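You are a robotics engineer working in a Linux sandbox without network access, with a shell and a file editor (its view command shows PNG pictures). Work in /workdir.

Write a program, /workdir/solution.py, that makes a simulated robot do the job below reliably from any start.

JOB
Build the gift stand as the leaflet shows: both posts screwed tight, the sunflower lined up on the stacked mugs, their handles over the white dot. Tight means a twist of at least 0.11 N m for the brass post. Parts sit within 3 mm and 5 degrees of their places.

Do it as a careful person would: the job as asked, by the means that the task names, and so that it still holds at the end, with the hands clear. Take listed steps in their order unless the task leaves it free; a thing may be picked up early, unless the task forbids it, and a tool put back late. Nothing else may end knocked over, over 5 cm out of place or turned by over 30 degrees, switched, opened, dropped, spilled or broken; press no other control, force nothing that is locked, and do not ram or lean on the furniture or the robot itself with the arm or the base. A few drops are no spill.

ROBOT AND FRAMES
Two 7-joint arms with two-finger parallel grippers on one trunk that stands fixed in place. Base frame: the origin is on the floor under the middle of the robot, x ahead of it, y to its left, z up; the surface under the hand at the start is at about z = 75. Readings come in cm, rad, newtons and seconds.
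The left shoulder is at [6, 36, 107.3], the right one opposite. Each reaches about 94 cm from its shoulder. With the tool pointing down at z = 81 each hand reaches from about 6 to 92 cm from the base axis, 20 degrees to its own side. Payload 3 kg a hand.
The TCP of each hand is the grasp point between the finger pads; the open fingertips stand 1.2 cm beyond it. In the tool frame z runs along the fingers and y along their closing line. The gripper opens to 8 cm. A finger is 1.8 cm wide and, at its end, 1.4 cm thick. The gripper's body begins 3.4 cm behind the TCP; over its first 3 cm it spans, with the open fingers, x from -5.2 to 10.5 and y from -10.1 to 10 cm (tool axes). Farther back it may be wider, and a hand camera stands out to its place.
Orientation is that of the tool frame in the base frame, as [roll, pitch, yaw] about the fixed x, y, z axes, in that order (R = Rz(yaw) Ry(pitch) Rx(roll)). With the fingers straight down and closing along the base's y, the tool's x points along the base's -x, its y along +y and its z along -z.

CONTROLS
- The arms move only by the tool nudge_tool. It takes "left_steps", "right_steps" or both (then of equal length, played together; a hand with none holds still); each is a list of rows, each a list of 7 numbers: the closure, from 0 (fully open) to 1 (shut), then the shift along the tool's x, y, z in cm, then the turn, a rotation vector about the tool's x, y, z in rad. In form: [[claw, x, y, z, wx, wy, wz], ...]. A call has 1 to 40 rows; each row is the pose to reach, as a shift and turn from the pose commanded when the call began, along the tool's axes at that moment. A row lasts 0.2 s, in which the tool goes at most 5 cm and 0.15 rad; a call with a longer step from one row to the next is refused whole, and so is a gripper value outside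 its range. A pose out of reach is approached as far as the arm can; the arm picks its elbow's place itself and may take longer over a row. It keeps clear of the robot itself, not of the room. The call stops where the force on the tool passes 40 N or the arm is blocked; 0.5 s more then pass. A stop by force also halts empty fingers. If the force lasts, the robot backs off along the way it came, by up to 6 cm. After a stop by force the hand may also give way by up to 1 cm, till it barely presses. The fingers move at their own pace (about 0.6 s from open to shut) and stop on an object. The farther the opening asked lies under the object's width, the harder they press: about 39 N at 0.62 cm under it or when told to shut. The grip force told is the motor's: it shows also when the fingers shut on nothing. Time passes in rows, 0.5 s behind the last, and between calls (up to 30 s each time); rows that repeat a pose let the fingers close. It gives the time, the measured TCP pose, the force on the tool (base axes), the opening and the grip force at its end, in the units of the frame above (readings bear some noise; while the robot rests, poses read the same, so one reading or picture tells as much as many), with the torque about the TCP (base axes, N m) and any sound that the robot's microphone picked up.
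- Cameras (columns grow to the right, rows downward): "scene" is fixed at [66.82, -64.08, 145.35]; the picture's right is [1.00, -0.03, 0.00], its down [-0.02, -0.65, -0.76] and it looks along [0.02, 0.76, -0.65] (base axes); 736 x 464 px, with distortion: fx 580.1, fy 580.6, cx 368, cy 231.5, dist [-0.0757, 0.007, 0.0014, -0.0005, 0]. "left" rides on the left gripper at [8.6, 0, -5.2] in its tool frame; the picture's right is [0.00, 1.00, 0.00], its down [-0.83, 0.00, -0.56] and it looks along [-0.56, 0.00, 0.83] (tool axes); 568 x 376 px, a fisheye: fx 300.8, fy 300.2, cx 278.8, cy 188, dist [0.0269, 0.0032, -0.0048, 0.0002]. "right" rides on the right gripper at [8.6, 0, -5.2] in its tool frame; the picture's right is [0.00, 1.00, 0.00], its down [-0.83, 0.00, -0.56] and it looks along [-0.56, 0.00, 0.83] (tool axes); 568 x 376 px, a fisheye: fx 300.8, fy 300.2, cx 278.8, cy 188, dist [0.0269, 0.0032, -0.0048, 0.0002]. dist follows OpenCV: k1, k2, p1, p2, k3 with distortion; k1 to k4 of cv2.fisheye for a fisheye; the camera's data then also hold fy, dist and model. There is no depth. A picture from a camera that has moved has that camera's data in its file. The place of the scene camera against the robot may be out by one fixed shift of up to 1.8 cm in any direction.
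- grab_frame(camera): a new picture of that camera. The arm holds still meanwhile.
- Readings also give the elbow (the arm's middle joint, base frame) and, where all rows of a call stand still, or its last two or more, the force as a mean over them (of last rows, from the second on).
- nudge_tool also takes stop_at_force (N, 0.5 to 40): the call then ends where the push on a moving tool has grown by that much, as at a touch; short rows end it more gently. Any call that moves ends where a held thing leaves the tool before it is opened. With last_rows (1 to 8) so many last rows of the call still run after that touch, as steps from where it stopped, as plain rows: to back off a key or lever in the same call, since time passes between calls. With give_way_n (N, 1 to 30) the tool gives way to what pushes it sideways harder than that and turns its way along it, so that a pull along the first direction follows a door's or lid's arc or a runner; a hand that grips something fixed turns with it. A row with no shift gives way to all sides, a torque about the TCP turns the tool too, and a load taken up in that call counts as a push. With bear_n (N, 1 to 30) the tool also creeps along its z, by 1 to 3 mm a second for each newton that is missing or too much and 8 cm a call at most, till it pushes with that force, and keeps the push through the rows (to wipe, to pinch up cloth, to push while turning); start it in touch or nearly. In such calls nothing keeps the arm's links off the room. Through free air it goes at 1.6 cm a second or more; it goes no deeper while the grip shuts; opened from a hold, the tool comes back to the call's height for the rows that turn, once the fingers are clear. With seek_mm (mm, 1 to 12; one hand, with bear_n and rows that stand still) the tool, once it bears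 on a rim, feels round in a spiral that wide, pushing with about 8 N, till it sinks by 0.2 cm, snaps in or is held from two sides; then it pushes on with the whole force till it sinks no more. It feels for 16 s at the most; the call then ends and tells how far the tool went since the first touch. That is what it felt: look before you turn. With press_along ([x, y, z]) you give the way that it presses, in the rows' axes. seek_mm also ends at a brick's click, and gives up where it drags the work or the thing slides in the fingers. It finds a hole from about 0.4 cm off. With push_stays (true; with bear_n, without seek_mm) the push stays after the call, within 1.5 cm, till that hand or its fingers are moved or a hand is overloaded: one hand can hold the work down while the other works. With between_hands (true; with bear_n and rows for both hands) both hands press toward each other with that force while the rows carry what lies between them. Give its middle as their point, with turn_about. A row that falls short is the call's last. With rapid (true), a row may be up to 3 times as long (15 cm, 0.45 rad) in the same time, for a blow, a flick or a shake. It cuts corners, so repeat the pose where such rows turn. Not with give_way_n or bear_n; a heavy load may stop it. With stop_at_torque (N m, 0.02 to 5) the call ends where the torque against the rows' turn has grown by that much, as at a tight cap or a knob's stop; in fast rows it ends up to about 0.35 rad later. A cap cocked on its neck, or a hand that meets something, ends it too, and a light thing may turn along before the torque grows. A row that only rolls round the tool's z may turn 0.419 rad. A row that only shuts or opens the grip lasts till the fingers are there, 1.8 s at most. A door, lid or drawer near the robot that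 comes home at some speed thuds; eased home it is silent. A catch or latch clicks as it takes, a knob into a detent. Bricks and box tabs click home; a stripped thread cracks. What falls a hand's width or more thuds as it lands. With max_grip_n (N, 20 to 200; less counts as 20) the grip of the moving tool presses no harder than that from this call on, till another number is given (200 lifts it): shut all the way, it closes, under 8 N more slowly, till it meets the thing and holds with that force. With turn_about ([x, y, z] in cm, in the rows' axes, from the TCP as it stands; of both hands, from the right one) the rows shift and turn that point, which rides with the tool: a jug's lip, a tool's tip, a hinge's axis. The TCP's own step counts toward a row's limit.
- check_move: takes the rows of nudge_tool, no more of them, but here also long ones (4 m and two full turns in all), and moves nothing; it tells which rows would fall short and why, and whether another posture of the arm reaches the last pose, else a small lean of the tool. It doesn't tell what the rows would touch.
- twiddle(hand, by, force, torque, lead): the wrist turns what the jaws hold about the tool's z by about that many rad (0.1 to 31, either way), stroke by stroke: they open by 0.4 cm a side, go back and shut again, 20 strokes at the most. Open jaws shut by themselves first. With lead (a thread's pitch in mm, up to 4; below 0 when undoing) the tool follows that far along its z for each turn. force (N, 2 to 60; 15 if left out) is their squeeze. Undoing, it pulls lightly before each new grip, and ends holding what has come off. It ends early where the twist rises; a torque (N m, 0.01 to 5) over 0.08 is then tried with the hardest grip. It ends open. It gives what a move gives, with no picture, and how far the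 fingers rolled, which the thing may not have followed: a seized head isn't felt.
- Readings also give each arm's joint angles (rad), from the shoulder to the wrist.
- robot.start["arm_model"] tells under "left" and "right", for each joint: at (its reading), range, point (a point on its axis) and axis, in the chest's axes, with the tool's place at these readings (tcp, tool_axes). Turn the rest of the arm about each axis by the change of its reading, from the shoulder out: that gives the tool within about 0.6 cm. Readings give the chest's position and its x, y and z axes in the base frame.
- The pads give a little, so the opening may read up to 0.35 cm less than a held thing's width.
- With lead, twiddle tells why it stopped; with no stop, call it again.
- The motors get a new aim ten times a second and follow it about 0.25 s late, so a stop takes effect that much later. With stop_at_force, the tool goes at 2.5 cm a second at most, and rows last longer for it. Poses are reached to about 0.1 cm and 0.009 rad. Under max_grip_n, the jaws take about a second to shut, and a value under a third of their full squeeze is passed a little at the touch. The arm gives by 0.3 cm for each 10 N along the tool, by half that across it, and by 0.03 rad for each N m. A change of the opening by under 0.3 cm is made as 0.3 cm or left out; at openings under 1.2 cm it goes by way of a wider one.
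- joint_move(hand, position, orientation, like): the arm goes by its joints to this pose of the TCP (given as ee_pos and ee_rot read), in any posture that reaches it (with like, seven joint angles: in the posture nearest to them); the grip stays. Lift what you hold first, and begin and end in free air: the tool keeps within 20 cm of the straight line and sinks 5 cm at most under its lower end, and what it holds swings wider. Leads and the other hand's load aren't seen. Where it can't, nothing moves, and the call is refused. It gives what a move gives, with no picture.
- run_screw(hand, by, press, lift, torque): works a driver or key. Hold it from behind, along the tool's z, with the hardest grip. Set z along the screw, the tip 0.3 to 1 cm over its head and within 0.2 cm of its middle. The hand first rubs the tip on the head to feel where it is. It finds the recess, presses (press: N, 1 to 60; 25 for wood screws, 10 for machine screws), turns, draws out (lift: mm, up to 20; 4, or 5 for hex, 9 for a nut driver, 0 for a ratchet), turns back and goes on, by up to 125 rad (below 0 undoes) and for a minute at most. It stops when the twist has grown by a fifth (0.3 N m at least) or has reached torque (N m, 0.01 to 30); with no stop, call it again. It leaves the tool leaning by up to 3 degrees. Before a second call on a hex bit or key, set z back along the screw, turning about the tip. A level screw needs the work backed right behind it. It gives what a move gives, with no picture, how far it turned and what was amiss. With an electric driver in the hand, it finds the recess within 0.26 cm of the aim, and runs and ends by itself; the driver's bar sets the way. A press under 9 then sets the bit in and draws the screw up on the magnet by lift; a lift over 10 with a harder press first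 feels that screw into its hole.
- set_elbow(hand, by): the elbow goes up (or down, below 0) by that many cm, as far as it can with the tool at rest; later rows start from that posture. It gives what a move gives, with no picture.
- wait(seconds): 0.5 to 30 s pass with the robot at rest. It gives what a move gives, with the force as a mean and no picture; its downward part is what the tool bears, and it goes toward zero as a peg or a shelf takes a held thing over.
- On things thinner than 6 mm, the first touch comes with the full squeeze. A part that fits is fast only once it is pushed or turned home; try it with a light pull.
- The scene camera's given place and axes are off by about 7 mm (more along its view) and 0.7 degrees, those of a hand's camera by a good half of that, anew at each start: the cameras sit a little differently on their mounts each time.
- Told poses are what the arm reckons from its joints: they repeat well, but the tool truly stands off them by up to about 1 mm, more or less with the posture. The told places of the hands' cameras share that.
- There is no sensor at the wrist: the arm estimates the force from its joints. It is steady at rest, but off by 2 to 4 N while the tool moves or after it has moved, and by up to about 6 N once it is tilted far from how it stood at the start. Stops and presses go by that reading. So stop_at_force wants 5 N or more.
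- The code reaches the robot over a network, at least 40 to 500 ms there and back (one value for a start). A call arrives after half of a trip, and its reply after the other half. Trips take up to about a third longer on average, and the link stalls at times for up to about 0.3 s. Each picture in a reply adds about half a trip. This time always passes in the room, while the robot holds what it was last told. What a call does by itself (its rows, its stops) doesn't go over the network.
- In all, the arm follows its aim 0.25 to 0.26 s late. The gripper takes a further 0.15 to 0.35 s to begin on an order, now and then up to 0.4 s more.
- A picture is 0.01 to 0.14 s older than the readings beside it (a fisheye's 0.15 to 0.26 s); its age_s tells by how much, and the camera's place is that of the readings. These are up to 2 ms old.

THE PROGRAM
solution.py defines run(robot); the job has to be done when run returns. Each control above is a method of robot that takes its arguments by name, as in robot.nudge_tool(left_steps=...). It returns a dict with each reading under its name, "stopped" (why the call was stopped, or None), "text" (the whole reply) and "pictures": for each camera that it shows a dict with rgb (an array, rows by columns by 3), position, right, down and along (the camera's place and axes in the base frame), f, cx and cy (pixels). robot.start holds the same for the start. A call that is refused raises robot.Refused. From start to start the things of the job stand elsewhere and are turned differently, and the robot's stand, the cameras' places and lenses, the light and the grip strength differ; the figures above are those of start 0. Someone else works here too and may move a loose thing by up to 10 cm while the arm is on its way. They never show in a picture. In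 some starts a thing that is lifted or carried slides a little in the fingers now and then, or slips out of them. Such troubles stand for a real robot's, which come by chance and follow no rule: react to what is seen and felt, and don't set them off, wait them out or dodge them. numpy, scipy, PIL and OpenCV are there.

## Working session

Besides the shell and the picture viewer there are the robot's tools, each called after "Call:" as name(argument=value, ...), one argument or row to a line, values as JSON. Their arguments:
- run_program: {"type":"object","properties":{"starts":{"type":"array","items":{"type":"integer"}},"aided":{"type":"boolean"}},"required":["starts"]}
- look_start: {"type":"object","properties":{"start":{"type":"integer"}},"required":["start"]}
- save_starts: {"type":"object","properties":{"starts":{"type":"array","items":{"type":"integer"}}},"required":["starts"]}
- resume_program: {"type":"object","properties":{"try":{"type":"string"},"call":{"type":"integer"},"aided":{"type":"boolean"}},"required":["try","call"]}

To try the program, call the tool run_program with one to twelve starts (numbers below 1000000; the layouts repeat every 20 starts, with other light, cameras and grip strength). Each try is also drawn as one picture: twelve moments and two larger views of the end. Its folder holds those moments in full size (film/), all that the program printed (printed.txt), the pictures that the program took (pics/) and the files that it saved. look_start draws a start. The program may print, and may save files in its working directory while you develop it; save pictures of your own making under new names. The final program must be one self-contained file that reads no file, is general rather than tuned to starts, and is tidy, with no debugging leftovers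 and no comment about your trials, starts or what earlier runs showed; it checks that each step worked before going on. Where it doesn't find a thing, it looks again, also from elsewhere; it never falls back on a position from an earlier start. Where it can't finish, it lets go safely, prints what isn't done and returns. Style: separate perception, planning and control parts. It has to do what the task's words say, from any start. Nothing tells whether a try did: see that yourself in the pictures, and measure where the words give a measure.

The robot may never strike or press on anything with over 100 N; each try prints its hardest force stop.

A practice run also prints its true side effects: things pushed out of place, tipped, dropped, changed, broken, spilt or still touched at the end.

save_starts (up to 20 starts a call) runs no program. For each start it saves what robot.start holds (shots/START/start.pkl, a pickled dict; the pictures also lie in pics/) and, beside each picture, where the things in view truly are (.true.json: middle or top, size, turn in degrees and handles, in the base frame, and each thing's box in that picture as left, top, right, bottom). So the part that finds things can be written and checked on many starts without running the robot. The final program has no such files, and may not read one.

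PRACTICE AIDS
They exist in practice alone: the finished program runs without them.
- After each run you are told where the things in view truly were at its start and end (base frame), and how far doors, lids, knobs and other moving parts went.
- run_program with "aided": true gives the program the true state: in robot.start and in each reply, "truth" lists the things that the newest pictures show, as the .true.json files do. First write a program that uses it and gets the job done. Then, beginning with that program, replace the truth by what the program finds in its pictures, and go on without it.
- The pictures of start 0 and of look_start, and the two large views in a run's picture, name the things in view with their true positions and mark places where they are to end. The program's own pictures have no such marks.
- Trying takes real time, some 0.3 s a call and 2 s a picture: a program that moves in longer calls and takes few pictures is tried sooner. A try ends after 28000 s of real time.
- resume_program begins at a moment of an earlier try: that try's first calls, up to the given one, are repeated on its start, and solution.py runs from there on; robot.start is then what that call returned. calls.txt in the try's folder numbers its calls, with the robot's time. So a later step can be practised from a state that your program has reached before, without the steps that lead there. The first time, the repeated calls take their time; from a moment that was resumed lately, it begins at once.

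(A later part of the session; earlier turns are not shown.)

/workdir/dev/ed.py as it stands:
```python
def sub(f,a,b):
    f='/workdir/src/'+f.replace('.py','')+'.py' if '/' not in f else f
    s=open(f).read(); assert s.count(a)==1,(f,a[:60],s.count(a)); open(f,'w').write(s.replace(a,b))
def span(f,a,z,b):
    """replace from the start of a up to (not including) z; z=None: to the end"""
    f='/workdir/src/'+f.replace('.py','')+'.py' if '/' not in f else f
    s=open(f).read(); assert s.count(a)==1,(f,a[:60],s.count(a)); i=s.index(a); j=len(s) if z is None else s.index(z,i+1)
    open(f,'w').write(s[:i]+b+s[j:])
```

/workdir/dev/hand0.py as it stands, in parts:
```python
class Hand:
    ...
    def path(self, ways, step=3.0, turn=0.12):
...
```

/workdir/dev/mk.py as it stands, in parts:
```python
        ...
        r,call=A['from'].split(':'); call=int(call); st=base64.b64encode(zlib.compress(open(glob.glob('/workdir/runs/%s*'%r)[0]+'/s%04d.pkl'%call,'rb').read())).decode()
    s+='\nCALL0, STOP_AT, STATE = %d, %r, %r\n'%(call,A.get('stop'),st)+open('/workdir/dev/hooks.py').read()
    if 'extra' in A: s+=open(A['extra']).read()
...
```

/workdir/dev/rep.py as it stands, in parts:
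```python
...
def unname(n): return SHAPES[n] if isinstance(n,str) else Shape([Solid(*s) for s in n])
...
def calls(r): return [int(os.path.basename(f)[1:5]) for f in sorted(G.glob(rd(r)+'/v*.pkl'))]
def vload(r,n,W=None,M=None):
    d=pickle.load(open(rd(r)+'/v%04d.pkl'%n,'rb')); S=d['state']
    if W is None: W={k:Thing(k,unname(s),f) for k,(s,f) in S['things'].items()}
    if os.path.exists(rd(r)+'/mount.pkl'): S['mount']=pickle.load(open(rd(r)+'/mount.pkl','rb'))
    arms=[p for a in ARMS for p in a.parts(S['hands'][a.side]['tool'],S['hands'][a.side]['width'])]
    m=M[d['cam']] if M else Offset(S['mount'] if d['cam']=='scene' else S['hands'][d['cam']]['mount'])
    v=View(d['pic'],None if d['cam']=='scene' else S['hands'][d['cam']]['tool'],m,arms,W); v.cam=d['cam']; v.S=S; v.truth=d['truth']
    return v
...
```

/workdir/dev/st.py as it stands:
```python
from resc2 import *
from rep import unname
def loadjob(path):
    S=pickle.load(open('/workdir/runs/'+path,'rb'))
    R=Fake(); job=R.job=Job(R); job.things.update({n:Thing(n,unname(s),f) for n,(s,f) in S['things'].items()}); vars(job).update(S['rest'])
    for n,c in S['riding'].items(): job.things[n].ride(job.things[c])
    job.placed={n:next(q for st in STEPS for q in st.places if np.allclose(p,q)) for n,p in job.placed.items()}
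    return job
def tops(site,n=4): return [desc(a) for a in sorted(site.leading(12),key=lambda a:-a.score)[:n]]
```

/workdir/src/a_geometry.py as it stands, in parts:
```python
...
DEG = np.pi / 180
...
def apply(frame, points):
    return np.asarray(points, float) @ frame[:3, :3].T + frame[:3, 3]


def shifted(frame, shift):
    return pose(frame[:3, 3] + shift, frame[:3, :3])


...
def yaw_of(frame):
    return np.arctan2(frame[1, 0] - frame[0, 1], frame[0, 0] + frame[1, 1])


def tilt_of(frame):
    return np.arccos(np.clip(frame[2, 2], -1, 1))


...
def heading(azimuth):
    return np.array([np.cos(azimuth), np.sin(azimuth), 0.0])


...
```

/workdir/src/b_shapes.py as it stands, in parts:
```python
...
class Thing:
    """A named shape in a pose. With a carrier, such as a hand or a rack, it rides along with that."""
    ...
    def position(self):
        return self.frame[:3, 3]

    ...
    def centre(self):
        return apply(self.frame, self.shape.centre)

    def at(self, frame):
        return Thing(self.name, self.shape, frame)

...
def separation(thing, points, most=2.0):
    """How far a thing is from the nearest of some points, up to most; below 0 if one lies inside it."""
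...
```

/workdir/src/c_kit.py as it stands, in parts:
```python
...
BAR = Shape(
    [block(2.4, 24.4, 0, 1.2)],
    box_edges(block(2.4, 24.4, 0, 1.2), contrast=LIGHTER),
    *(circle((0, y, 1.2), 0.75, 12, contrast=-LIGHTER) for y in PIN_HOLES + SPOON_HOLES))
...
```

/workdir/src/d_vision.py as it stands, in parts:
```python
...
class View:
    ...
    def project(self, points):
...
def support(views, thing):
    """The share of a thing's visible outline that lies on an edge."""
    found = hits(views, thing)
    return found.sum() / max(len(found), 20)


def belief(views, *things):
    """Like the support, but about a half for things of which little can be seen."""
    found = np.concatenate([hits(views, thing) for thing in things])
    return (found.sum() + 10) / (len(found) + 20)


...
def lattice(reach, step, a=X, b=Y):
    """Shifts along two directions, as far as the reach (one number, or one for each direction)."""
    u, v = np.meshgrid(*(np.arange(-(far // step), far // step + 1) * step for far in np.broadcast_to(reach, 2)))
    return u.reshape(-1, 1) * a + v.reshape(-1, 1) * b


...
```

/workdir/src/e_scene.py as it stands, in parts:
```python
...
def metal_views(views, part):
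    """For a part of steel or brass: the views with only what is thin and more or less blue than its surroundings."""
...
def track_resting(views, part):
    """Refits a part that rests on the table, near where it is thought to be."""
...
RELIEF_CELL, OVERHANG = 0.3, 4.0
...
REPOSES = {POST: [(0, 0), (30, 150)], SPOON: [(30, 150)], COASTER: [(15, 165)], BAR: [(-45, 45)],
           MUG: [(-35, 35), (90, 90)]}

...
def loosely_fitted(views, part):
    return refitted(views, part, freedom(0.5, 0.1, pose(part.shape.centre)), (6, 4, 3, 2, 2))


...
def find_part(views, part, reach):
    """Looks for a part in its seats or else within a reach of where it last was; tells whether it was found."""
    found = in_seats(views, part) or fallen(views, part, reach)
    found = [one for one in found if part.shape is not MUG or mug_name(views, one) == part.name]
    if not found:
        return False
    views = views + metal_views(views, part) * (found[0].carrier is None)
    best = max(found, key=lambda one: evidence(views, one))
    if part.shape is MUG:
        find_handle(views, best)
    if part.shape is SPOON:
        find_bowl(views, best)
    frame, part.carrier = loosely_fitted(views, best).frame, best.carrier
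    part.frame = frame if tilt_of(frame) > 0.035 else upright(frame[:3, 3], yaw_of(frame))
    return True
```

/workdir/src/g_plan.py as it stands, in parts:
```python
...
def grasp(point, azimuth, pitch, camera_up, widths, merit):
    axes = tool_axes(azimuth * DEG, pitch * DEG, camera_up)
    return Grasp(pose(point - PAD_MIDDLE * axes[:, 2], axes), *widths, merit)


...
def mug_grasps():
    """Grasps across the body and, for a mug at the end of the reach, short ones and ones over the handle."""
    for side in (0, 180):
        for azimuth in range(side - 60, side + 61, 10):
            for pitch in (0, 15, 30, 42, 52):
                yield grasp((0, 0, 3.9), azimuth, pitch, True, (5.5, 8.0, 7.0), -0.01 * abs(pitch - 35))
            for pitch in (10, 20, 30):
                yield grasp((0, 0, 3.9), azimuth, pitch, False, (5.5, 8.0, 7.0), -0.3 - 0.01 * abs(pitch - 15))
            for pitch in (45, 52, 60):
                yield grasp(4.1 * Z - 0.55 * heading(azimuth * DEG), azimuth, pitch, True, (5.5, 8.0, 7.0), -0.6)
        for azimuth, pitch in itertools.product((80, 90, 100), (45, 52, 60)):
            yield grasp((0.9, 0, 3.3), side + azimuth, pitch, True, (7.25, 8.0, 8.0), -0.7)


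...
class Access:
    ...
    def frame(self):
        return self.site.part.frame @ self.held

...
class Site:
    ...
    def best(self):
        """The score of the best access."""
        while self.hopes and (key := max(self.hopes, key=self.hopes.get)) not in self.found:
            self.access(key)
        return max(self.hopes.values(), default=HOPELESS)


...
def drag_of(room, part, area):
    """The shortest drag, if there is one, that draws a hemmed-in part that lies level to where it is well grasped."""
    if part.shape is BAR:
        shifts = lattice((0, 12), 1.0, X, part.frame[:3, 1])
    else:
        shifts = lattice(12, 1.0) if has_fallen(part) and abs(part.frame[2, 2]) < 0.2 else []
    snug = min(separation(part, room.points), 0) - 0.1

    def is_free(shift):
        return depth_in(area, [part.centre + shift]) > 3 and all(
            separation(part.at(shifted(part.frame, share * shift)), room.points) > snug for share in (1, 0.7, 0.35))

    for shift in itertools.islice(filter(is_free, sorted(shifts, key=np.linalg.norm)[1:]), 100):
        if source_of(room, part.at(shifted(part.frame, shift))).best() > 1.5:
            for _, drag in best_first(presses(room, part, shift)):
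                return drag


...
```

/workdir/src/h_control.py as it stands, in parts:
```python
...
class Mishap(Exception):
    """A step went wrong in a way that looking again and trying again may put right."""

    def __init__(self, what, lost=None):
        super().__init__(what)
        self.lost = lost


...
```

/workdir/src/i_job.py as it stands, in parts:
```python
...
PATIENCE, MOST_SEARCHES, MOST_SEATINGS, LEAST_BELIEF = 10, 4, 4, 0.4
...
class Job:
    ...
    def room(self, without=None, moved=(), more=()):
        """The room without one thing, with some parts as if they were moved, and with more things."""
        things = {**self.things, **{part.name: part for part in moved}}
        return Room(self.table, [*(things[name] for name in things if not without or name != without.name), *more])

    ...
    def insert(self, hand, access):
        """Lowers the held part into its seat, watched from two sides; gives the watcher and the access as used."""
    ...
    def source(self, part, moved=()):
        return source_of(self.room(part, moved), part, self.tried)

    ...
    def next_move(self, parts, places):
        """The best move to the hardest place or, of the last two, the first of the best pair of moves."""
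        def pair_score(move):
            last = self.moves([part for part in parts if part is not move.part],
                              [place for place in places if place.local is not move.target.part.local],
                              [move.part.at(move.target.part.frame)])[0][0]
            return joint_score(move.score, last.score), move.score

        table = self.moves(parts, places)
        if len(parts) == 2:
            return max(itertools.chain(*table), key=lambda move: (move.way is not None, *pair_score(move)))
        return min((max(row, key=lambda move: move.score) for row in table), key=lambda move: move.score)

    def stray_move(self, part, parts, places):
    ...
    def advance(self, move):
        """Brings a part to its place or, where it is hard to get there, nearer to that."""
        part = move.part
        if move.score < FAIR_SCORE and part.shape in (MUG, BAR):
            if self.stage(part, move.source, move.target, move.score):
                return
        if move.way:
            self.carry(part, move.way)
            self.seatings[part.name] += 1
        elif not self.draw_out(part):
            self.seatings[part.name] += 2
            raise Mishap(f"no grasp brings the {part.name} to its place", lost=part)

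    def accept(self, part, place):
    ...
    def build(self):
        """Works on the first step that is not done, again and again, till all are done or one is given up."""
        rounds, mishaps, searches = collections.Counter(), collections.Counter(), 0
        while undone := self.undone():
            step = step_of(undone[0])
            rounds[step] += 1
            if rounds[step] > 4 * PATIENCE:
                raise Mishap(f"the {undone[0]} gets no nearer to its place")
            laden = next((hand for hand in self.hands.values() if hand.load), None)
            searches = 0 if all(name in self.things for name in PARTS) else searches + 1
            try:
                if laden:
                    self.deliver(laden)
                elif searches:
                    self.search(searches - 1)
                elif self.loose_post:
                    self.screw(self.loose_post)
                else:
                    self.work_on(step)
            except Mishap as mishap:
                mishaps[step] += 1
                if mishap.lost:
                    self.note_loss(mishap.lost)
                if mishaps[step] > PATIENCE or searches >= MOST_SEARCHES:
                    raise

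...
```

```bash
cd /workdir && cat > /tmp/e7.py <<'EOF'
import sys; sys.path.insert(0,'/workdir/dev')
from ed import *
sub('i_job','''        return min((max(row, key=lambda move: move.score) for row in table), key=lambda move: move.score)
''','''        bests = [max(row, key=lambda move: move.score) for row in table]
        return min(bests, key=lambda move: (move.way is None, move.score))
''')
sub('e_scene','''    frame, part.carrier = loosely_fitted(views, best).frame, best.carrier
''','''    frame, part.carrier = (best if best.carrier else loosely_fitted(views, best)).frame, best.carrier
''')
sub('g_plan','''            for pitch in (45, 52, 60):
                yield grasp(4.1 * Z - 0.55 * heading(azimuth * DEG), azimuth, pitch, True, (5.5, 8.0, 7.0), -0.6)
''','''            for pitch, short in ((45, 0.55), (52, 0.55), (60, 0.55), (60, 0.85)):
                point = 4.1 * Z - short * heading(azimuth * DEG)
                yield grasp(point, azimuth, pitch, True, (5.5, 8.0, 7.0), 0.5 - 2 * short)
''')
sub('g_plan','''    if part.shape is BAR:
        shifts = lattice((0, 12), 1.0, X, part.frame[:3, 1])
''','''    if part.centre[2] > room.table + OVERHANG:
        return None
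    if part.shape is BAR:
        shifts = lattice((0, 12), 1.0, X, part.frame[:3, 1])
''')
sub('h_control','''    """A step went wrong in a way that looking again and trying again may put right."""

    def __init__(self, what, lost=None):
        super().__init__(what)
        self.lost = lost
''','''    """A step went wrong. Unless that is final, looking again and trying again may put it right."""

    def __init__(self, what, lost=None, final=False):
        super().__init__(what)
        self.lost, self.final = lost, final
''')
sub('i_job','''            raise Mishap(f"no grasp brings the {part.name} to its place", lost=part)
''','''            final = self.seatings[part.name] > MOST_SEATINGS + 1
            raise Mishap(f"no grasp brings the {part.name} to its place", lost=part, final=final)
''')
sub('i_job','''                if mishaps[step] > PATIENCE or searches >= MOST_SEARCHES:''','''                if mishap.final or mishaps[step] > PATIENCE or searches >= MOST_SEARCHES:''')
EOF
./py /tmp/e7.py; grep -h tighten runs/037_start135/log.txt | cut -c1-900; cat > /tmp/a.py <<'EOF'
from st import *
for f,names in (('037_start120/s0357.pkl',['post 2']),('037_start122/s0155.pkl',['post 1','post 2']),('037_start123/s0202.pkl',['post 1','post 2']),('037_start127/s0820.pkl',['spoon 4']),('037_start135/s0917.pkl',['spoon 3'])):
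    job=loadjob(f)
    for n in names:
        p=job.things[n]; src=job.source(p)
        print(f,n,'foot',p.position.round(1),'top',apply(p.frame,(20 if 'post' in n else 10)*Z).round(1),'reach',len(src.scores),tops(src), 'sep %.2f'%separation(p,job.room(p).points),flush=True)
EOF
./py /tmp/a.py; ./py -c "
from PIL import Image
ims=[Image.open('/workdir/runs/037_start%d/film.png'%n) for n in (120,122,123,129)]
print(ims[0].size); import os; print(os.listdir('/workdir/runs/037_start120/film'))"
```

```text
#199 469s tighten True 13 drift [0.33 0.47 0.  ] 1.6,-4.7,0.01 -5.1,0.0,0.18 1.2,2.6,0.05 0.6,1.4,-0.03 -1.3,1.4,-0.06 2.9,-0.5,0.13 -0.1,0.5,-0.10 4.6,1.0,-0.05 4.9,0.2,-0.07 1.4,1.1,0.07 -0.7,-0.3,0.06 0.7,0.0,0.22 3.0,1.8,-0.04 3.0,0.5,-0.01 -3.4,-0.9,-0.06 -1.1,1.1,0.04 -0.5,-0.3,-0.08 0.0,0.9,0.10 -3.1,-0.1,0.01 1.1,2.8,0.12 0.6,0.7,0.09 -0.3,2.1,0.11 1.5,3.2,-0.01 0.2,-1.2,0.12 1.3,5.0,-0.09 2.6,2.2,0.05 1.1,1.1,0.29 -0.1,1.8,0.07 1.4,2.3,0.30
#410 904s tighten True 9 drift [-0.27 -0.01  0.  ] -0.1,-0.3,-0.01 -0.9,0.0,-0.03 -2.8,0.2,0.01 2.6,3.1,-0.02 0.6,-2.1,-0.02 0.4,-0.5,0.00 -1.6,0.6,0.00 0.5,-0.7,-0.01 1.4,3.2,-0.03 -0.1,-1.0,-0.03 0.5,-0.6,-0.06 -3.3,1.0,-0.09 4.0,0.8,-0.01 1.7,-1.7,0.00 -2.6,0.4,0.02 -0.1,-1.2,-0.01 -0.9,-0.8,-0.02 -0.2,0.5,-0.03 -0.2,0.1,-0.02 -2.8,0.1,-0.06 0.5,-0.1,0.00 0.1,-0.8,0.03 0.9,-1.0,-0.01 -1.1,2.6,0.09 -0.9,-0.9,0.08 0.2,0.1,0.03 -0.5,0.7,0.09 -0.1,0.1,0.07 0.3,-1.1,0.03 0.1,-0.6,0.03 -0.7,-0.9,0.11 -0.6,0.7,0.02 -0.1,2.0,0.03 0.0,-1.5,0.11 -0.3,-0.1,0.11 -1.9,-2.2,0.04 -2.9,2.0,0.09 0.3,-0.3,0.04 -0.5,-0.5,0.19 0.5,-0.6,0.08 -2.8,1.0,-0.02 0.5,-1.3,0.19
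037_start120/s0357.pkl post 2 foot [ 89.4 -14.2  75.7] top [92.   5.6 76. ] reach 0 [] sep 0.20
037_start122/s0155.pkl post 1 foot [ 82.  -13.5  75.7] top [63.4 -6.7 78. ] reach 164 [] sep 0.00
037_start122/s0155.pkl post 2 foot [85.5 -4.4 78.2] top [94.  13.5 75.8] reach 0 [] sep 0.13
037_start123/s0202.pkl post 1 foot [ 75.2 -14.7  75.9] top [ 94.8 -10.7  76. ] reach 32 [] sep -0.10
037_start123/s0202.pkl post 2 foot [92.5 -7.5 75.9] top [93.3 12.5 76. ] reach 0 [] sep -0.31
037_start127/s0820.pkl spoon 4 foot [75.4 -4.2 75.4] top [85.4 -3.9 75.7] reach 52 [] sep -0.10
037_start135/s0917.pkl spoon 3 foot [ 78.7 -12.8  75.4] top [88.1 -9.4 75.5] reach 20 [] sep 0.08
(1280, 1000)
['03_271s.png', '08_1157s.png', '05_609s.png', '11_2054s.png', '02_149s.png', '01_49s.png', '00_0s.png', '09_1484s.png', '10_1829s.png', '04_423s.png', '06_833s.png', '07_970s.png']
```

```bash
cd /workdir && grep -h "FIND teal\|FIND bar" runs/037_start129/log.txt | cut -c1-200 | head -4; grep -h "FIND bar" runs/037_start123/log.txt | cut -c1-200 | head -3; grep -h "FIND spoon" runs/037_start12[14]/log.txt | cut -c1-200 | sed -n '1p;5p'; cat > /tmp/v.py <<'EOF'
from rep import *
from PIL import Image
cases=[('037_start129',412,(73,5.4,78)),('037_start123',1003,(75.4,6.5,77)),('037_start121',774,(79.8,.5,81.4)),('037_start124',796,(84.3,12,77.6))]
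rows=[]
for r,n,c in cases:
    ns=[k for k in calls(r) if k<=n][-9:]; row=[]
    for k in ns:
        v=vload(r,k); im=np.uint8(v.picture['rgb']); u=v.project(np.array([c],float))[0].astype(int)
        s=70; im=np.pad(im,((300,300),(300,300),(0,0))); u=np.clip(u,-200,800)+300
        crop=im[u[1]-s:u[1]+s,u[0]-s:u[0]+s]
        if crop.shape[:2]!=(2*s,2*s): crop=np.zeros((2*s,2*s,3),np.uint8)
        row.append(cv2.resize(crop,(210,210)))
    rows.append(np.hstack(row))
Image.fromarray(np.vstack(rows)).save('/tmp/v.png')
EOF
./py /tmp/v.py
```

```text
#412 876s FIND teal mug False [ 76.23   5.4   87.09   0.11  -0.18 -90.15] tilt 0 None TRUE [74.5, 3.2, 79.2] yaw -70.0 tilt 47 z [74.7, 83.7] cpu 570
#451 964s FIND teal mug False [ 76.23   5.4   87.09   0.11  -0.18 -90.15] tilt 0 None TRUE [74.5, 3.2, 79.2] yaw -70.0 tilt 47 z [74.7, 83.7] cpu 654
#495 1060s FIND teal mug False [ 76.23   5.4   87.09   0.11  -0.18 -90.15] tilt 0 None TRUE [74.5, 3.2, 79.2] yaw -70.0 tilt 47 z [74.7, 83.7] cpu 736
#534 1147s FIND teal mug False [ 76.23   5.4   87.09   0.11  -0.18 -90.15] tilt 0 None TRUE [74.5, 3.2, 79.2] yaw -70.0 tilt 47 z [74.7, 83.7] cpu 813
#719 1460s FIND bar True [ 70.03   3.32  76.42  -2.08  -1.89 -11.65] tilt 3 None TRUE [70.0, 3.3, 77.0] yaw -102.0 tilt 2 z [76.0, 78.0] cpu 1580
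#1003 2045s FIND bar False [ 78.66   5.47 100.45   0.2   -5.9    0.19] tilt 6 None TRUE [75.4, 6.5, 77.0] yaw 90.0 tilt 58 z [75.6, 78.3] cpu 1835
#1042 2125s FIND bar False [ 78.66   5.47 100.45   0.2   -5.9    0.19] tilt 6 None TRUE [75.4, 6.5, 77.0] yaw 90.0 tilt 58 z [75.6, 78.3] cpu 1892
#774 1875s FIND spoon 4 False [78.06 -0.43 95.94  0.59  0.4   0.21] tilt 1 None TRUE [85.7, -2.2, 95.2] yaw -90.0 tilt 0 z [90.0, 100.4] cpu 713
#796 1730s FIND spoon 1 False [ 79.08  16.11 100.38   0.08  -0.53  -0.28] tilt 1 None TRUE [85.8, 11.5, 95.2] yaw -90.0 tilt 0 z [90.0, 100.4] cpu 555
```

View /tmp/v.png

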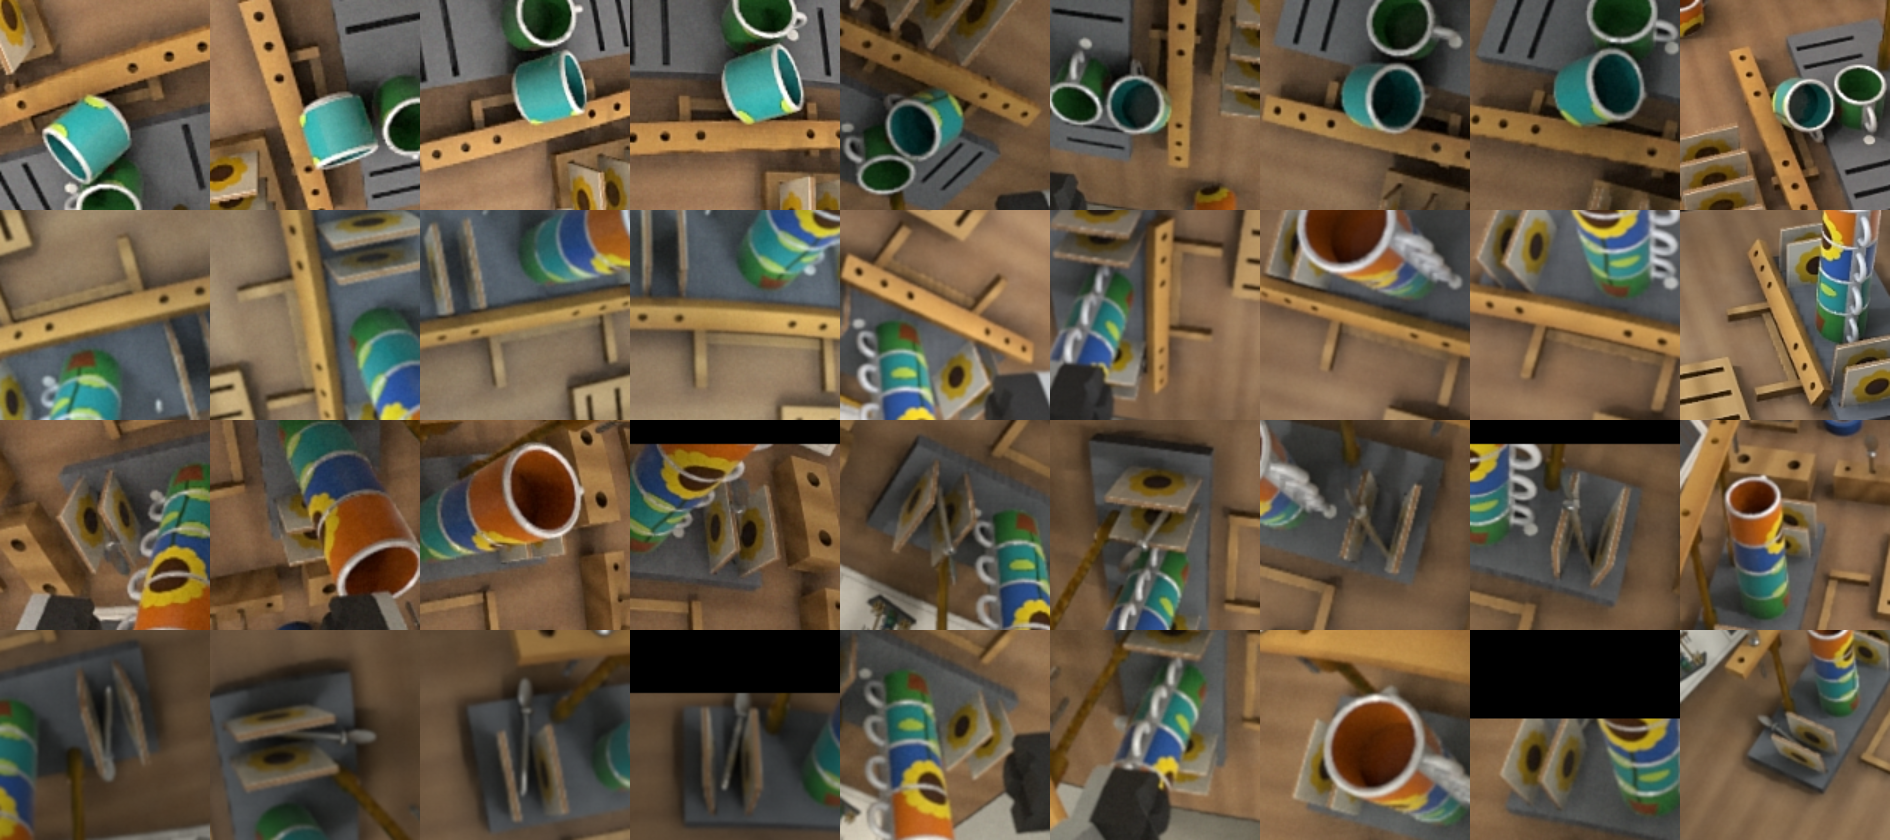

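```bash
cd /workdir && f(){ grep -v "s     [lr] .*XXXX" runs/$1/log.txt | awk -F'[# ]' -v a=$2 -v b=$3 '$2>=a && $2<=b' | grep -v "contest\|seated\|carrier\|check:" | sed 's/ T \[.*\] w / w /; s/ J \[.*\] / /' | cut -c1-200; echo; }; f 037_start120 100 107; f 037_start120 148 154; f 037_start120 249 262;  f 037_start129 100 134; f 037_start130 760 781
```

```text
#100 199s FIND post 1 True [ 78.39 -26.77  75.7   76.32 -54.16 -55.28] tilt 89 None TRUE [68.5, -30.2, 76.0] yaw 105.0 tilt 89 z [74.4, 77.6] cpu 285
#100 199s bowl 0.0
#100 199s FIND spoon 2 True [ 68.27 -17.34  75.97  -6.36  -3.11   0.03] tilt 7 spoon rack TRUE [67.9, -16.8, 80.6] yaw -110.0 tilt 5 z [75.3, 85.9] cpu 322
#100 199s found []
#100 199s STEP post 1 cpu 322
#100 199s RESCUE post 1
#100 199s approach post 1 r az-161 p1D w0.9 s2.8
#101 230s     r 1 c0.72  [45.99, -40.98, 105.94] F [-0.6, -0.6, -1.4] w 2.23 E1 
#103 235s     r 17 c0.72  [63.73, -32.48, 86.19] F [0.5, -0.9, 1.0] w 2.23 E0 
#104 236s     r 5 c0.72  [67.99, -30.42, 81.53] F [0.6, 0.6, 1.0] w 2.23 E1 
#106 238s resting post 1 0.39 [ 78.38 -26.77  75.7   76.23 -54.35 -55.47] moved [-0.   -0.    0.   -0.   -0.25 -0.01] TRUE [68.5, -30.2, 76.0] yaw 105.0 tilt 89 z [74.4, 77.6]
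#106 238s MISHAP the post 1 is not where it was
#107 242s     r 11 c0.72 {'stop_at_force': 10.0} [67.97, -30.44, 86.55] F [1.2, 0.7, -0.2] w 2.23 E1 
#107 242s back_off [ 0. -0.  5.]
#107 242s SEARCH 0 cpu 326

#148 295s FIND post 1 True [ 78.33 -26.82  75.75  76.18 -54.3  -54.94] tilt 89 None TRUE [68.5, -30.2, 76.0] yaw 105.0 tilt 89 z [74.4, 77.6] cpu 401
#148 295s found []
#148 295s STEP post 1 cpu 401
#148 295s RESCUE post 1
#148 295s approach post 1 r az-161 p1D w0.9 s2.6
#149 326s     r 1 c0.72  [45.95, -40.98, 106.03] F [0.0, -0.6, 0.8] w 2.2 E2 
#151 331s     r 17 c0.72  [64.83, -32.14, 86.19] F [0.0, 0.0, 0.4] w 2.2 E1 
#152 333s     r 5 c0.72  [69.28, -30.05, 81.59] F [-0.1, -1.0, 1.3] w 2.2 E2 
#154 334s resting post 1 0.39 [ 78.31 -26.81  75.75  76.02 -54.63 -55.28] moved [-0.01 -0.    0.02 -0.   -0.44 -0.01] TRUE [68.5, -30.2, 76.0] yaw 105.0 tilt 89 z [74.4, 77.6]
#154 334s MISHAP the post 1 is not where it was

#249 495s FIND post 1 True [ 78.34 -26.8   75.76  76.23 -54.4  -55.03] tilt 89 None TRUE [68.5, -30.2, 76.0] yaw 105.0 tilt 89 z [74.4, 77.6] cpu 537
#249 495s found []
#249 495s STEP post 1 cpu 537
#249 495s RESCUE post 1
#249 495s approach post 1 r az-161 p16U w0.9 s2.6
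#250 526s     r 1 c0.72  [45.97, -40.97, 106.04] F [0.3, 0.0, -0.8] w 2.2 E2 
#252 531s     r 17 c0.72  [64.75, -32.08, 86.23] F [-0.8, -2.6, -0.4] w 2.2 E1 
#253 532s     r 5 c0.72  [69.13, -30.05, 81.61] F [1.0, 0.5, 2.0] w 2.2 E2 
#255 534s resting post 1 0.45 [ 78.38 -26.75  75.76  76.19 -54.5  -55.13] moved [-0.03  0.   -0.06 -0.   -0.13 -0.  ] TRUE [68.5, -30.2, 76.0] yaw 105.0 tilt 89 z [74.4, 77.6]
#256 536s     r 1 c0.72  [69.17, -29.95, 81.63] F [1.1, 0.4, 1.9] w 2.2 E2 
#257 539s     r 11 c0.72 {'stop_at_force': 8.0} [67.92, -30.36, 76.82] F [1.4, -1.4, 1.8] w 2.2 E2 
#258 542s     r 10 c0.72 {'stop_at_force': 6.0} [67.86, -30.36, 76.44] F [0.8, -1.7, 2.6] w 2.2 E2 stopped in row 10 (right hand): force
#259 543s     r 1 c0.72  [67.87, -30.37, 76.44] F [0.8, -1.6, 3.1] w 2.2 E2 
#260 544s     r 1 c1.00  [67.87, -30.37, 76.45] F [1.1, -1.6, 3.1] w 0.93 E2 
#260 544s seized post 1 right 0.93 TRUE [68.5, -30.1, 76.0] yaw 105.0 tilt 89 z [74.4, 77.6]
#261 546s     r 7 c1.00 {'stop_at_force': 15.0} [67.9, -30.36, 79.49] F [-0.6, -0.6, 0.2] w 0.93 E2 
#261 546s DELIVER post 1 right cpu 541

#100 212s FIND post 1 True [  83.2   -11.04   77.64   37.42 -101.56 -107.03] tilt 87 None TRUE [76.6, -3.0, 78.2] yaw 17.0 tilt 87 z [76.5, 79.9] cpu 280
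#100 212s found []
#100 212s STEP post 1 cpu 280
#100 212s RESCUE post 1
#100 212s approach post 1 r az-50 p3U w0.9 s2.6
#101 244s     r 1 c0.72  [45.96, -41.0, 105.97] F [-1.3, -0.3, 2.1] w 2.24 E1 
#103 249s     r 19 c0.72  [76.15, -2.6, 83.84] F [-0.1, 0.0, 1.5] w 2.24 E1 
#105 251s resting post 1 0.50 [  83.03  -10.84   77.64   37.33 -101.64 -107.11] moved [ 0.   -0.01  0.26  0.   -0.12 -0.01] TRUE [76.6, -3.0, 78.2] yaw 17.0 tilt 87 z [76.5, 79.9]
#106 254s     r 1 c0.72  [76.14, -2.4, 83.82] F [-0.8, -0.7, 0.9] w 2.24 E1 
#107 257s     r 10 c0.72 {'stop_at_force': 8.0} [75.91, -2.22, 78.85] F [-1.5, 0.3, 1.2] w 2.24 E1 
#108 260s     r 10 c0.72 {'stop_at_force': 6.0} [75.92, -2.23, 78.28] F [-0.9, 3.0, 2.5] w 2.24 E1 
#109 261s     r 1 c0.72  [75.93, -2.22, 78.29] F [-1.0, 3.0, 2.4] w 2.24 E1 
#110 262s     r 1 c1.00  [75.92, -2.23, 78.31] F [-1.4, 0.7, 1.7] w 0.94 E1 
#110 262s seized post 1 right 0.94 TRUE [76.5, -3.0, 78.2] yaw 17.0 tilt 87 z [76.5, 79.9]
#111 264s     r 7 c1.00 {'stop_at_force': 15.0} [75.9, -2.2, 81.33] F [0.0, 1.4, 0.3] w 0.94 E1 
#111 264s DELIVER post 1 right cpu 287
#114 266s held post 1 0.52 [  83.    -10.82   80.59   37.22 -101.45 -107.23] moved [ 0.03 -0.07 -0.01 -0.18 -0.1  -0.  ] TRUE [76.5, -3.0, 81.2] yaw 17.0 tilt 87 z [79.5, 82.9]
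#116 273s     r 9 c1.00  [63.98, 9.44, 98.01] F [-0.7, -0.1, 0.4] w 0.94 E6 
#116 273s approach post 1 l az-64 p20D w2.1 s2.3
#117 274s     l 1 c0.44  [45.98, 40.95, 105.92] F [0.3, -0.9, -1.4] w 4.5 E1 
#119 279s     l 16 c0.44  [60.97, 15.75, 107.75] F [-0.9, 1.1, -1.7] w 4.5 E0 
#123 282s held post 1 0.57 [ 67.25   2.38  89.96 -44.72  28.06 107.45] moved [-0.1  -0.07  0.04 -0.1  -0.15  0.05] TRUE [64.2, 8.9, 97.2] yaw -56.0 tilt 45 z [89.1, 105.4]
#124 286s     l 1 c0.44  [61.07, 15.72, 107.88] F [-1.3, 0.4, -2.7] w 4.5 E0 
#125 289s     l 10 c0.44 {'stop_at_force': 8.0} [61.76, 14.12, 103.13] F [-0.6, 0.3, -0.5] w 4.5 E1 
#126 290s     l 1 c1.00  [61.77, 14.16, 103.13] F [0.2, -0.5, 0.0] w 2.14 E1 
#127 292s     r 1 c0.72  [63.98, 9.44, 97.98] F [0.4, 1.2, -0.4] w 2.26 E6 
#128 294s     r 10 c0.72 {'stop_at_force': 10.0} [65.4, 6.22, 101.5] F [-3.0, 2.2, 0.4] w 2.26 E5 
#128 294s seized post 1 left 2.14 TRUE [64.2, 8.9, 97.2] yaw -56.0 tilt 45 z [89.0, 105.3]
#128 294s put post 1 l az-0 p25U w2.1 s2.3 [85.52  8.45 76.95  0.    0.   -0.02] w 2.14
#130 300s     r 19 c0.72  [45.96, -41.0, 105.91] F [-0.8, 1.4, 1.7] w 2.26 E3 
#132 305s     l 17 c1.00  [77.9, 10.96, 103.64] F [-0.4, -0.7, -3.2] w 2.14 E5 
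#133 306s     l 6 c1.00  [80.67, 10.15, 102.53] F [-0.5, -1.6, 0.3] w 0.0 E5 stopped in row 3 (left hand): the held thing left the tool; the commanded pose is now the measured one
#133 306s MISHAP the post 1 slipped out of the fingers
#134 309s     l 11 c1.00 {'stop_at_force': 10.0} [80.66, 10.12, 107.56] F [0.3, -1.1, -1.9] w 0.0 E5 
#134 309s back_off [0. 0. 5.]
#134 309s SEARCH 0 cpu 295

#760 1650s bowl 0.0
#760 1650s FIND spoon 1 True [ 71.88  -4.43  76.39  19.91 102.24 106.46] tilt 85 None TRUE [74.3, -0.8, 76.8] yaw 180.0 tilt 84 z [75.4, 78.2] cpu 546
#760 1650s found []
#760 1650s STEP spoon 1 cpu 546
#760 1650s RESCUE spoon 1
#760 1650s draw_out
#760 1650s drag spoon 1 ('left', array([-2., -2., -0.]), array([ 74.51,   0.51,  78.33,  44.62, 154.28,  -7.87])) cpu 584
#761 1682s     l 1 c1.00  [46.01, 40.99, 105.95] F [0.4, -1.3, -1.0] w 0.0 E2 
#763 1687s     l 19 c1.00  [71.79, 4.34, 85.49] F [-0.5, 0.4, -1.7] w 0.0 E1 
#764 1688s     l 3 c1.00  [74.52, 0.49, 83.28] F [-1.4, -1.4, -1.0] w 0.0 E1 
#765 1691s     l 10 c1.00 {'stop_at_force': 6.0} [74.53, 0.52, 78.87] F [-0.8, -0.6, 0.0] w 0.0 E1 
#766 1693s     l 11 c1.00 {'stop_at_force': 6.0} [74.51, 0.52, 78.85] F [-1.6, -0.9, -0.4] w 0.0 E1 stopped in row 5 (left hand): force
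#767 1696s     l 11 c1.00 {'bear_n': 6.0, 'press_along': [0.34202014332566866, 4.188538737676991e-17, 0.9396926207859083]} [72.54, -1.55, 78.02] F [-0.6, -0.9, 0.1] w 0.0 E2 
#767 1696s SHORT [0.81 0.01] ['left_joint angles: [0.583, 0.949, -0.072, 1.511, 0.182, 0.337, -0.176]', 'right_joint angles: [-0.353, -0.438, 0.215, 2.541, 0.112, 1.03, -2.967]', "left joints allow a 
#768 1698s     l 11 c1.00  [72.59, -1.46, 83.0] F [-1.4, -0.4, -1.1] w 0.0 E1 
#771 1700s resting spoon 1 0.51 [ 70.77  -6.05  76.39  18.69 102.95 107.46] moved [-0.53 -0.17  0.79 -0.26  1.43  0.13] TRUE [73.6, -2.0, 76.6] yaw 179.0 tilt 84 z [75.2, 78.0]
#771 1700s STEP spoon 1 cpu 590
#771 1700s RESCUE spoon 1
#771 1700s approach spoon 1 r az59 p35U w0.6 s1.8
#772 1711s     r 1 c0.80  [46.03, -40.98, 105.97] F [0.2, 0.3, -0.4] w 1.57 E3 
#774 1716s     l 20 c1.00  [45.87, 41.03, 105.99] F [-1.1, -0.6, -0.9] w 0.0 E5 
#776 1721s     r 18 c0.80  [56.18, -26.77, 96.0] F [-0.9, -1.2, 0.5] w 1.57 E0 
#777 1725s     r 17 c0.80  [65.66, -13.41, 86.58] F [-2.2, -1.7, 1.0] w 1.57 E6 
#778 1728s     r 9 c0.80  [70.18, -7.1, 82.16] F [-2.3, -0.8, -0.4] w 1.57 E5 
#780 1729s resting spoon 1 0.38 [ 71.05  -6.46  76.39  17.84 103.44 108.15] moved [-0.44 -0.06 -0.21 -0.18  0.99  0.09] TRUE [73.6, -2.0, 76.6] yaw 179.0 tilt 84 z [75.2, 78.0]
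#780 1729s MISHAP the spoon 1 is not where it was
#781 1734s     r 11 c0.80 {'stop_at_force': 10.0} [70.17, -7.12, 87.11] F [-0.7, 0.8, -1.3] w 1.57 E4 
#781 1734s back_off [ 0. -0.  5.]
#781 1734s SEARCH 0 cpu 598
```

```bash
cd /workdir && cat > dev/fnd.py <<'EOF'
# fnd.py run call name : find_part on the views of a search
from rep import *
import lib
def views_of(r,n):
    ns=[k for k in calls(r) if k<=n][-9:]; last=vload(r,ns[-1]); W=last.things
    return [vload(r,k,W) for k in ns], last.S
def go(r,n,name,reach=18):
    views,S=views_of(r,n); nm,sh,f=next(x for x in S['lost'] if x[0]==name); p=Thing(nm,unname(sh),f); t=time.time()
    ok=find_part(views,p,reach); print(r,name,ok,p.centre.round(1),'tilt %.0f'%(tilt_of(p.frame)/DEG),'yaw %.0f'%(yaw_of(p.frame)/DEG),'sup %.2f'%support(views,p),'%.0fs'%(time.time()-t),flush=True); return views,p
if __name__=='__main__': go(sys.argv[1],int(sys.argv[2]),sys.argv[3])
EOF
sed -i 's/MUG: \[(-35, 35), (90, 90)\]}/MUG: [(-35, 35), (45, 45), (90, 90)]}/' src/e_scene.py; (./py dev/fnd.py 037_start129 412 "teal mug" & ./py dev/fnd.py 037_start120 807 "orange mug"; wait); grep -h "FIND .* mug" runs/037_start12[0239]/log.txt | cut -c1-190 | head -8
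```

```text
037_start120 orange mug True [74.1  8.  79.2] tilt 31 yaw -105 sup 0.91 61s
037_start129 teal mug True [74.5  3.2 79.2] tilt 46 yaw -75 sup 0.92 62s
#641 1271s FIND green mug True [  74.59    9.19   77.11   -4.96    3.88 -103.73] tilt 5 None TRUE [74.5, 8.4, 79.7] yaw -103.0 tilt 6 z [76.9, 82.6] cpu 1194
#807 1646s FIND orange mug True [  73.11    8.7    76.94  -29.08   21.46 -101.75] tilt 31 None TRUE [74.1, 7.9, 79.3] yaw -102.0 tilt 32 z [75.2, 83.3] cpu 1373
#611 1264s FIND teal mug True [ 73.83   6.94  77.05  -9.46   9.76 -89.35] tilt 12 None TRUE [74.4, 6.1, 79.6] yaw -89.0 tilt 13 z [76.5, 82.6] cpu 1393
#749 1577s FIND orange mug True [ 73.82   6.49  77.09 -10.07   9.49 -93.28] tilt 12 None TRUE [74.3, 5.6, 79.6] yaw -93.0 tilt 13 z [76.5, 82.7] cpu 1544
#582 1162s FIND green mug True [76.85 19.74 74.93  0.    0.   69.93] tilt 0 None TRUE [77.2, 20.5, 77.5] yaw 70.0 tilt 0 z [75.0, 80.0] cpu 1354
#719 1460s FIND orange mug True [  70.08   17.26   75.79    9.53  -26.67 -126.89] tilt 23 None TRUE [68.9, 17.3, 78.1] yaw -129.0 tilt 23 z [74.6, 81.7] cpu 1493
#412 876s FIND teal mug False [ 76.23   5.4   87.09   0.11  -0.18 -90.15] tilt 0 None TRUE [74.5, 3.2, 79.2] yaw -70.0 tilt 47 z [74.7, 83.7] cpu 570
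#451 964s FIND teal mug False [ 76.23   5.4   87.09   0.11  -0.18 -90.15] tilt 0 None TRUE [74.5, 3.2, 79.2] yaw -70.0 tilt 47 z [74.7, 83.7] cpu 654
```

```bash
cd /workdir && sed -n '/^def hits/,$p' src/d_vision.py | head -150; cat > /tmp/a.py <<'EOF'
from rep import *
for r,n,name in (('037_start120',106,'post 1'),('037_start120',255,'post 1'),('037_start129',105,'post 1'),('037_start130',780,'spoon 1'),('037_start130',829,'spoon 1'),('037_start132',795,'spoon 1')):
    n=min(calls(r),key=lambda k:abs(k-n)); v=vload(r,n); p=v.things[name]; m=metal_views([v],p); f=p.frame
    out=[]
    for sh in (0*Z,2.5*np.cross(Z,f[:3,2]),-2.5*np.cross(Z,f[:3,2]),5*np.cross(Z,f[:3,2])):
        q=p.at(shifted(f,sh)); s=track_resting([v],q); out.append('%.2f(%.2f %.2f b%.2f %.2f)'%(s,support([v],q),support(m,q),belief([v],q),belief(m,q)))
    print(r,n,v.cam,*out)
EOF
./py /tmp/a.py
```

```text
def hits(views, thing, reach=2):
    """For each visible point of a thing's outline: how surely it lies on an edge."""
    found = [np.zeros(0)]
    for view in views:
        traced = trace(view, thing)
        if len(traced.points):
            misses, clarity = nearest_edges(view, traced, reach)
            found.append(clarity * (np.abs(misses) < 0.45 * reach))
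    return np.concatenate(found)


def support(views, thing):
    """The share of a thing's visible outline that lies on an edge."""
    found = hits(views, thing)
    return found.sum() / max(len(found), 20)


def belief(views, *things):
    """Like the support, but about a half for things of which little can be seen."""
    found = np.concatenate([hits(views, thing) for thing in things])
    return (found.sum() + 10) / (len(found) + 20)


def evidence(views, thing):
    """How many more of a thing's visible outline points lie on an edge than would by chance."""
    return np.sum(hits(views, thing) - 0.4)


def refitted(views, thing, loose, reaches=(6, 4, 3, 2, 2, 2)):
    fit([(view, thing) for view in views], {thing: loose}, reaches)
    return thing


def contest(views, part, rivals):
    """Gives a part the first rival's pose, unless the views clearly favour another's; tells the belief in it."""
    scores = [evidence(views, rival) for rival in rivals]
    scores[0] += 4 + 0.1 * abs(scores[0])
    part.frame = rivals[np.argmax(scores)].frame
    return belief(views, part)


def edge_directions(view):
    """Which way the edges run, as doubled angles, in the picture without the lens's distortion; and its extent."""
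    across, down = (np.arange(-half, half + 1) / view.lens[1] for half in FLAT_HALF)
    pixels = np.float32([view.project(apply(view.frame, np.outer(across, X) + row * Y + Z)) for row in down])
    flat, inside = view.sample(pixels), view.inside(pixels)[..., None]
    gx, gy = (cv2.Sobel(flat, -1, *order, scale=1 / 8) for order in ((1, 0), (0, 1)))
    doubled = np.stack([dot(gy, gy) - dot(gx, gx), -2 * dot(gx, gy)], -1)
    doubled *= inside / (np.linalg.norm(doubled, axis=-1, keepdims=True) + (CLEAR_EDGE / 2) ** 2)
    return np.int8(127 * np.dstack([doubled, inside]))


def grain(view, blur):
    """A view's edge directions, spread by a blur, with 127 standing for 1."""
    if not view.grains:
        view.grains[0] = edge_directions(view)
    if blur not in view.grains:
        spread = cv2.GaussianBlur(np.float32(view.grains[0][..., :2]), (0, 0), blur) * ((1 + 0.3 * blur) / 127)
        view.grains[blur] = np.dstack([np.int8(np.rint(127 * np.tanh(spread))), view.grains[0][..., 2]])
    return view.grains[blur]


FLAT_HALF, BATCH = (470, 300), 16000


def sight_terms(rows, back):
    """Affine maps from a shift in a camera's axes to each row's place, direction in the picture and facing."""
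    rows = moved(rows, back)
    factors = np.zeros((6, len(rows), 3))
    factors[:3], factors[5] = np.eye(3)[:, None], rows["face"]
    factors[3:5] = rows["tangent"].T[:2, :, None] * Z - rows["tangent"][:, 2:] * np.eye(3)[:2, None]
    return np.ascontiguousarray(np.dstack([factors, dot(factors, rows["centre"])]).transpose(0, 2, 1), np.float32)


def agreement(views, shape, frames, shifts, step):
    """For each frame moved by each shift: how well the pictures' edges run along the shape's outline."""
    outline = shape.outline[::(len(shape.outline) // (40 if len(shifts) > 500 or step > 0.5 else 100)) | 1]
    rows = np.concatenate([moved(outline, frame) for frame in frames])
    side, mean = np.float32(rows["radius"] * rows["flip"]), np.ones(len(outline), np.float32) / len(outline) / 127
    scores, witnesses = np.zeros((2, len(shifts), len(frames)))
    size = 1 + BATCH // len(rows)
    for view in views:
        focal, back = np.float32(view.lens[1]), inverse(view.frame)
        range_ = np.linalg.norm(frames[0][:3, 3] + shifts.mean(0) - view.eye)
        edges = grain(view, max(1, round(0.6 * step * float(focal) / range_)))
        moves, terms = np.float32(np.c_[shifts @ back[:3, :3].T, np.ones(len(shifts))]), sight_terms(rows, back)
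        for batch in (slice(start, start + size) for start in range(0, len(shifts), size)):
            x, y, z, dx, dy, facing = moves[batch] @ terms
            square, scale = dx * dx + dy * dy + 1e-9, focal / np.maximum(z, 0.1)
            if side.any():
                aside = side / np.sqrt(square)
                x, y = x - aside * dy, y + aside * dx
            found = cv2.remap(edges, x * scale + FLAT_HALF[0], y * scale + FLAT_HALF[1], cv2.INTER_NEAREST)
            match = (found[..., 0] * (dx * dx - dy * dy) + found[..., 1] * (2 * dx * dy)) * (facing <= 0) / square
            for total, values in ((scores, match), (witnesses, np.float32(found[..., 2]))):
                total[batch] += (values.reshape(-1, len(mean)) @ mean).reshape(-1, len(frames))
    return (scores / np.sqrt(witnesses + 0.5)).T


def lattice(reach, step, a=X, b=Y):
    """Shifts along two directions, as far as the reach (one number, or one for each direction)."""
    u, v = np.meshgrid(*(np.arange(-(far // step), far // step + 1) * step for far in np.broadcast_to(reach, 2)))
    return u.reshape(-1, 1) * a + v.reshape(-1, 1) * b


def spins(frame, span, step, axis=Z, centre=None):
    centre = frame[:3, 3] if centre is None else centre
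    return [turned(frame, axis * angle, centre) for angle in np.arange(-(span // step), span // step + 1) * step]


def guesses(views, shape, frames, shifts, step):
    """Yields poses that lie apart, as (agreement, pose), the best agreeing first."""
    scores = agreement(views, shape, frames, shifts, step)
    best = scores.max(0)
    while best.max() > -np.inf:
        index = np.argmax(best)
        yield best[index], shifted(frames[np.argmax(scores[:, index])], shifts[index])
        best[np.linalg.norm(shifts - shifts[index], axis=1) < 1.6 * step] = -np.inf
037_start120 106 right 0.39(0.27 0.51 b0.31 0.51) 0.04(0.08 0.00 b0.18 0.12) 0.07(0.10 0.04 b0.18 0.14) 0.06(0.10 0.03 b0.20 0.15)
037_start120 255 right 0.45(0.45 0.45 b0.46 0.46) 0.09(0.10 0.07 b0.18 0.16) 0.07(0.09 0.05 b0.17 0.14) 0.07(0.08 0.05 b0.17 0.15)
037_start129 105 right 0.50(0.58 0.42 b0.56 0.43) 0.49(0.57 0.41 b0.56 0.42) 0.31(0.38 0.24 b0.41 0.30) 0.03(0.03 0.04 b0.15 0.15)
037_start130 780 right 0.38(0.36 0.40 b0.38 0.42) 0.22(0.36 0.08 b0.39 0.16) 0.30(0.34 0.27 b0.37 0.31) 0.12(0.22 0.01 b0.28 0.11)
037_start130 830 right 0.50(0.57 0.42 b0.56 0.44) 0.24(0.38 0.09 b0.40 0.17) 0.25(0.39 0.10 b0.41 0.18) 0.15(0.28 0.01 b0.33 0.13)
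037_start132 796 left 0.51(0.58 0.45 b0.57 0.46) 0.26(0.37 0.15 b0.39 0.22) 0.25(0.43 0.07 b0.45 0.15) 0.11(0.21 0.00 b0.31 0.16)
```

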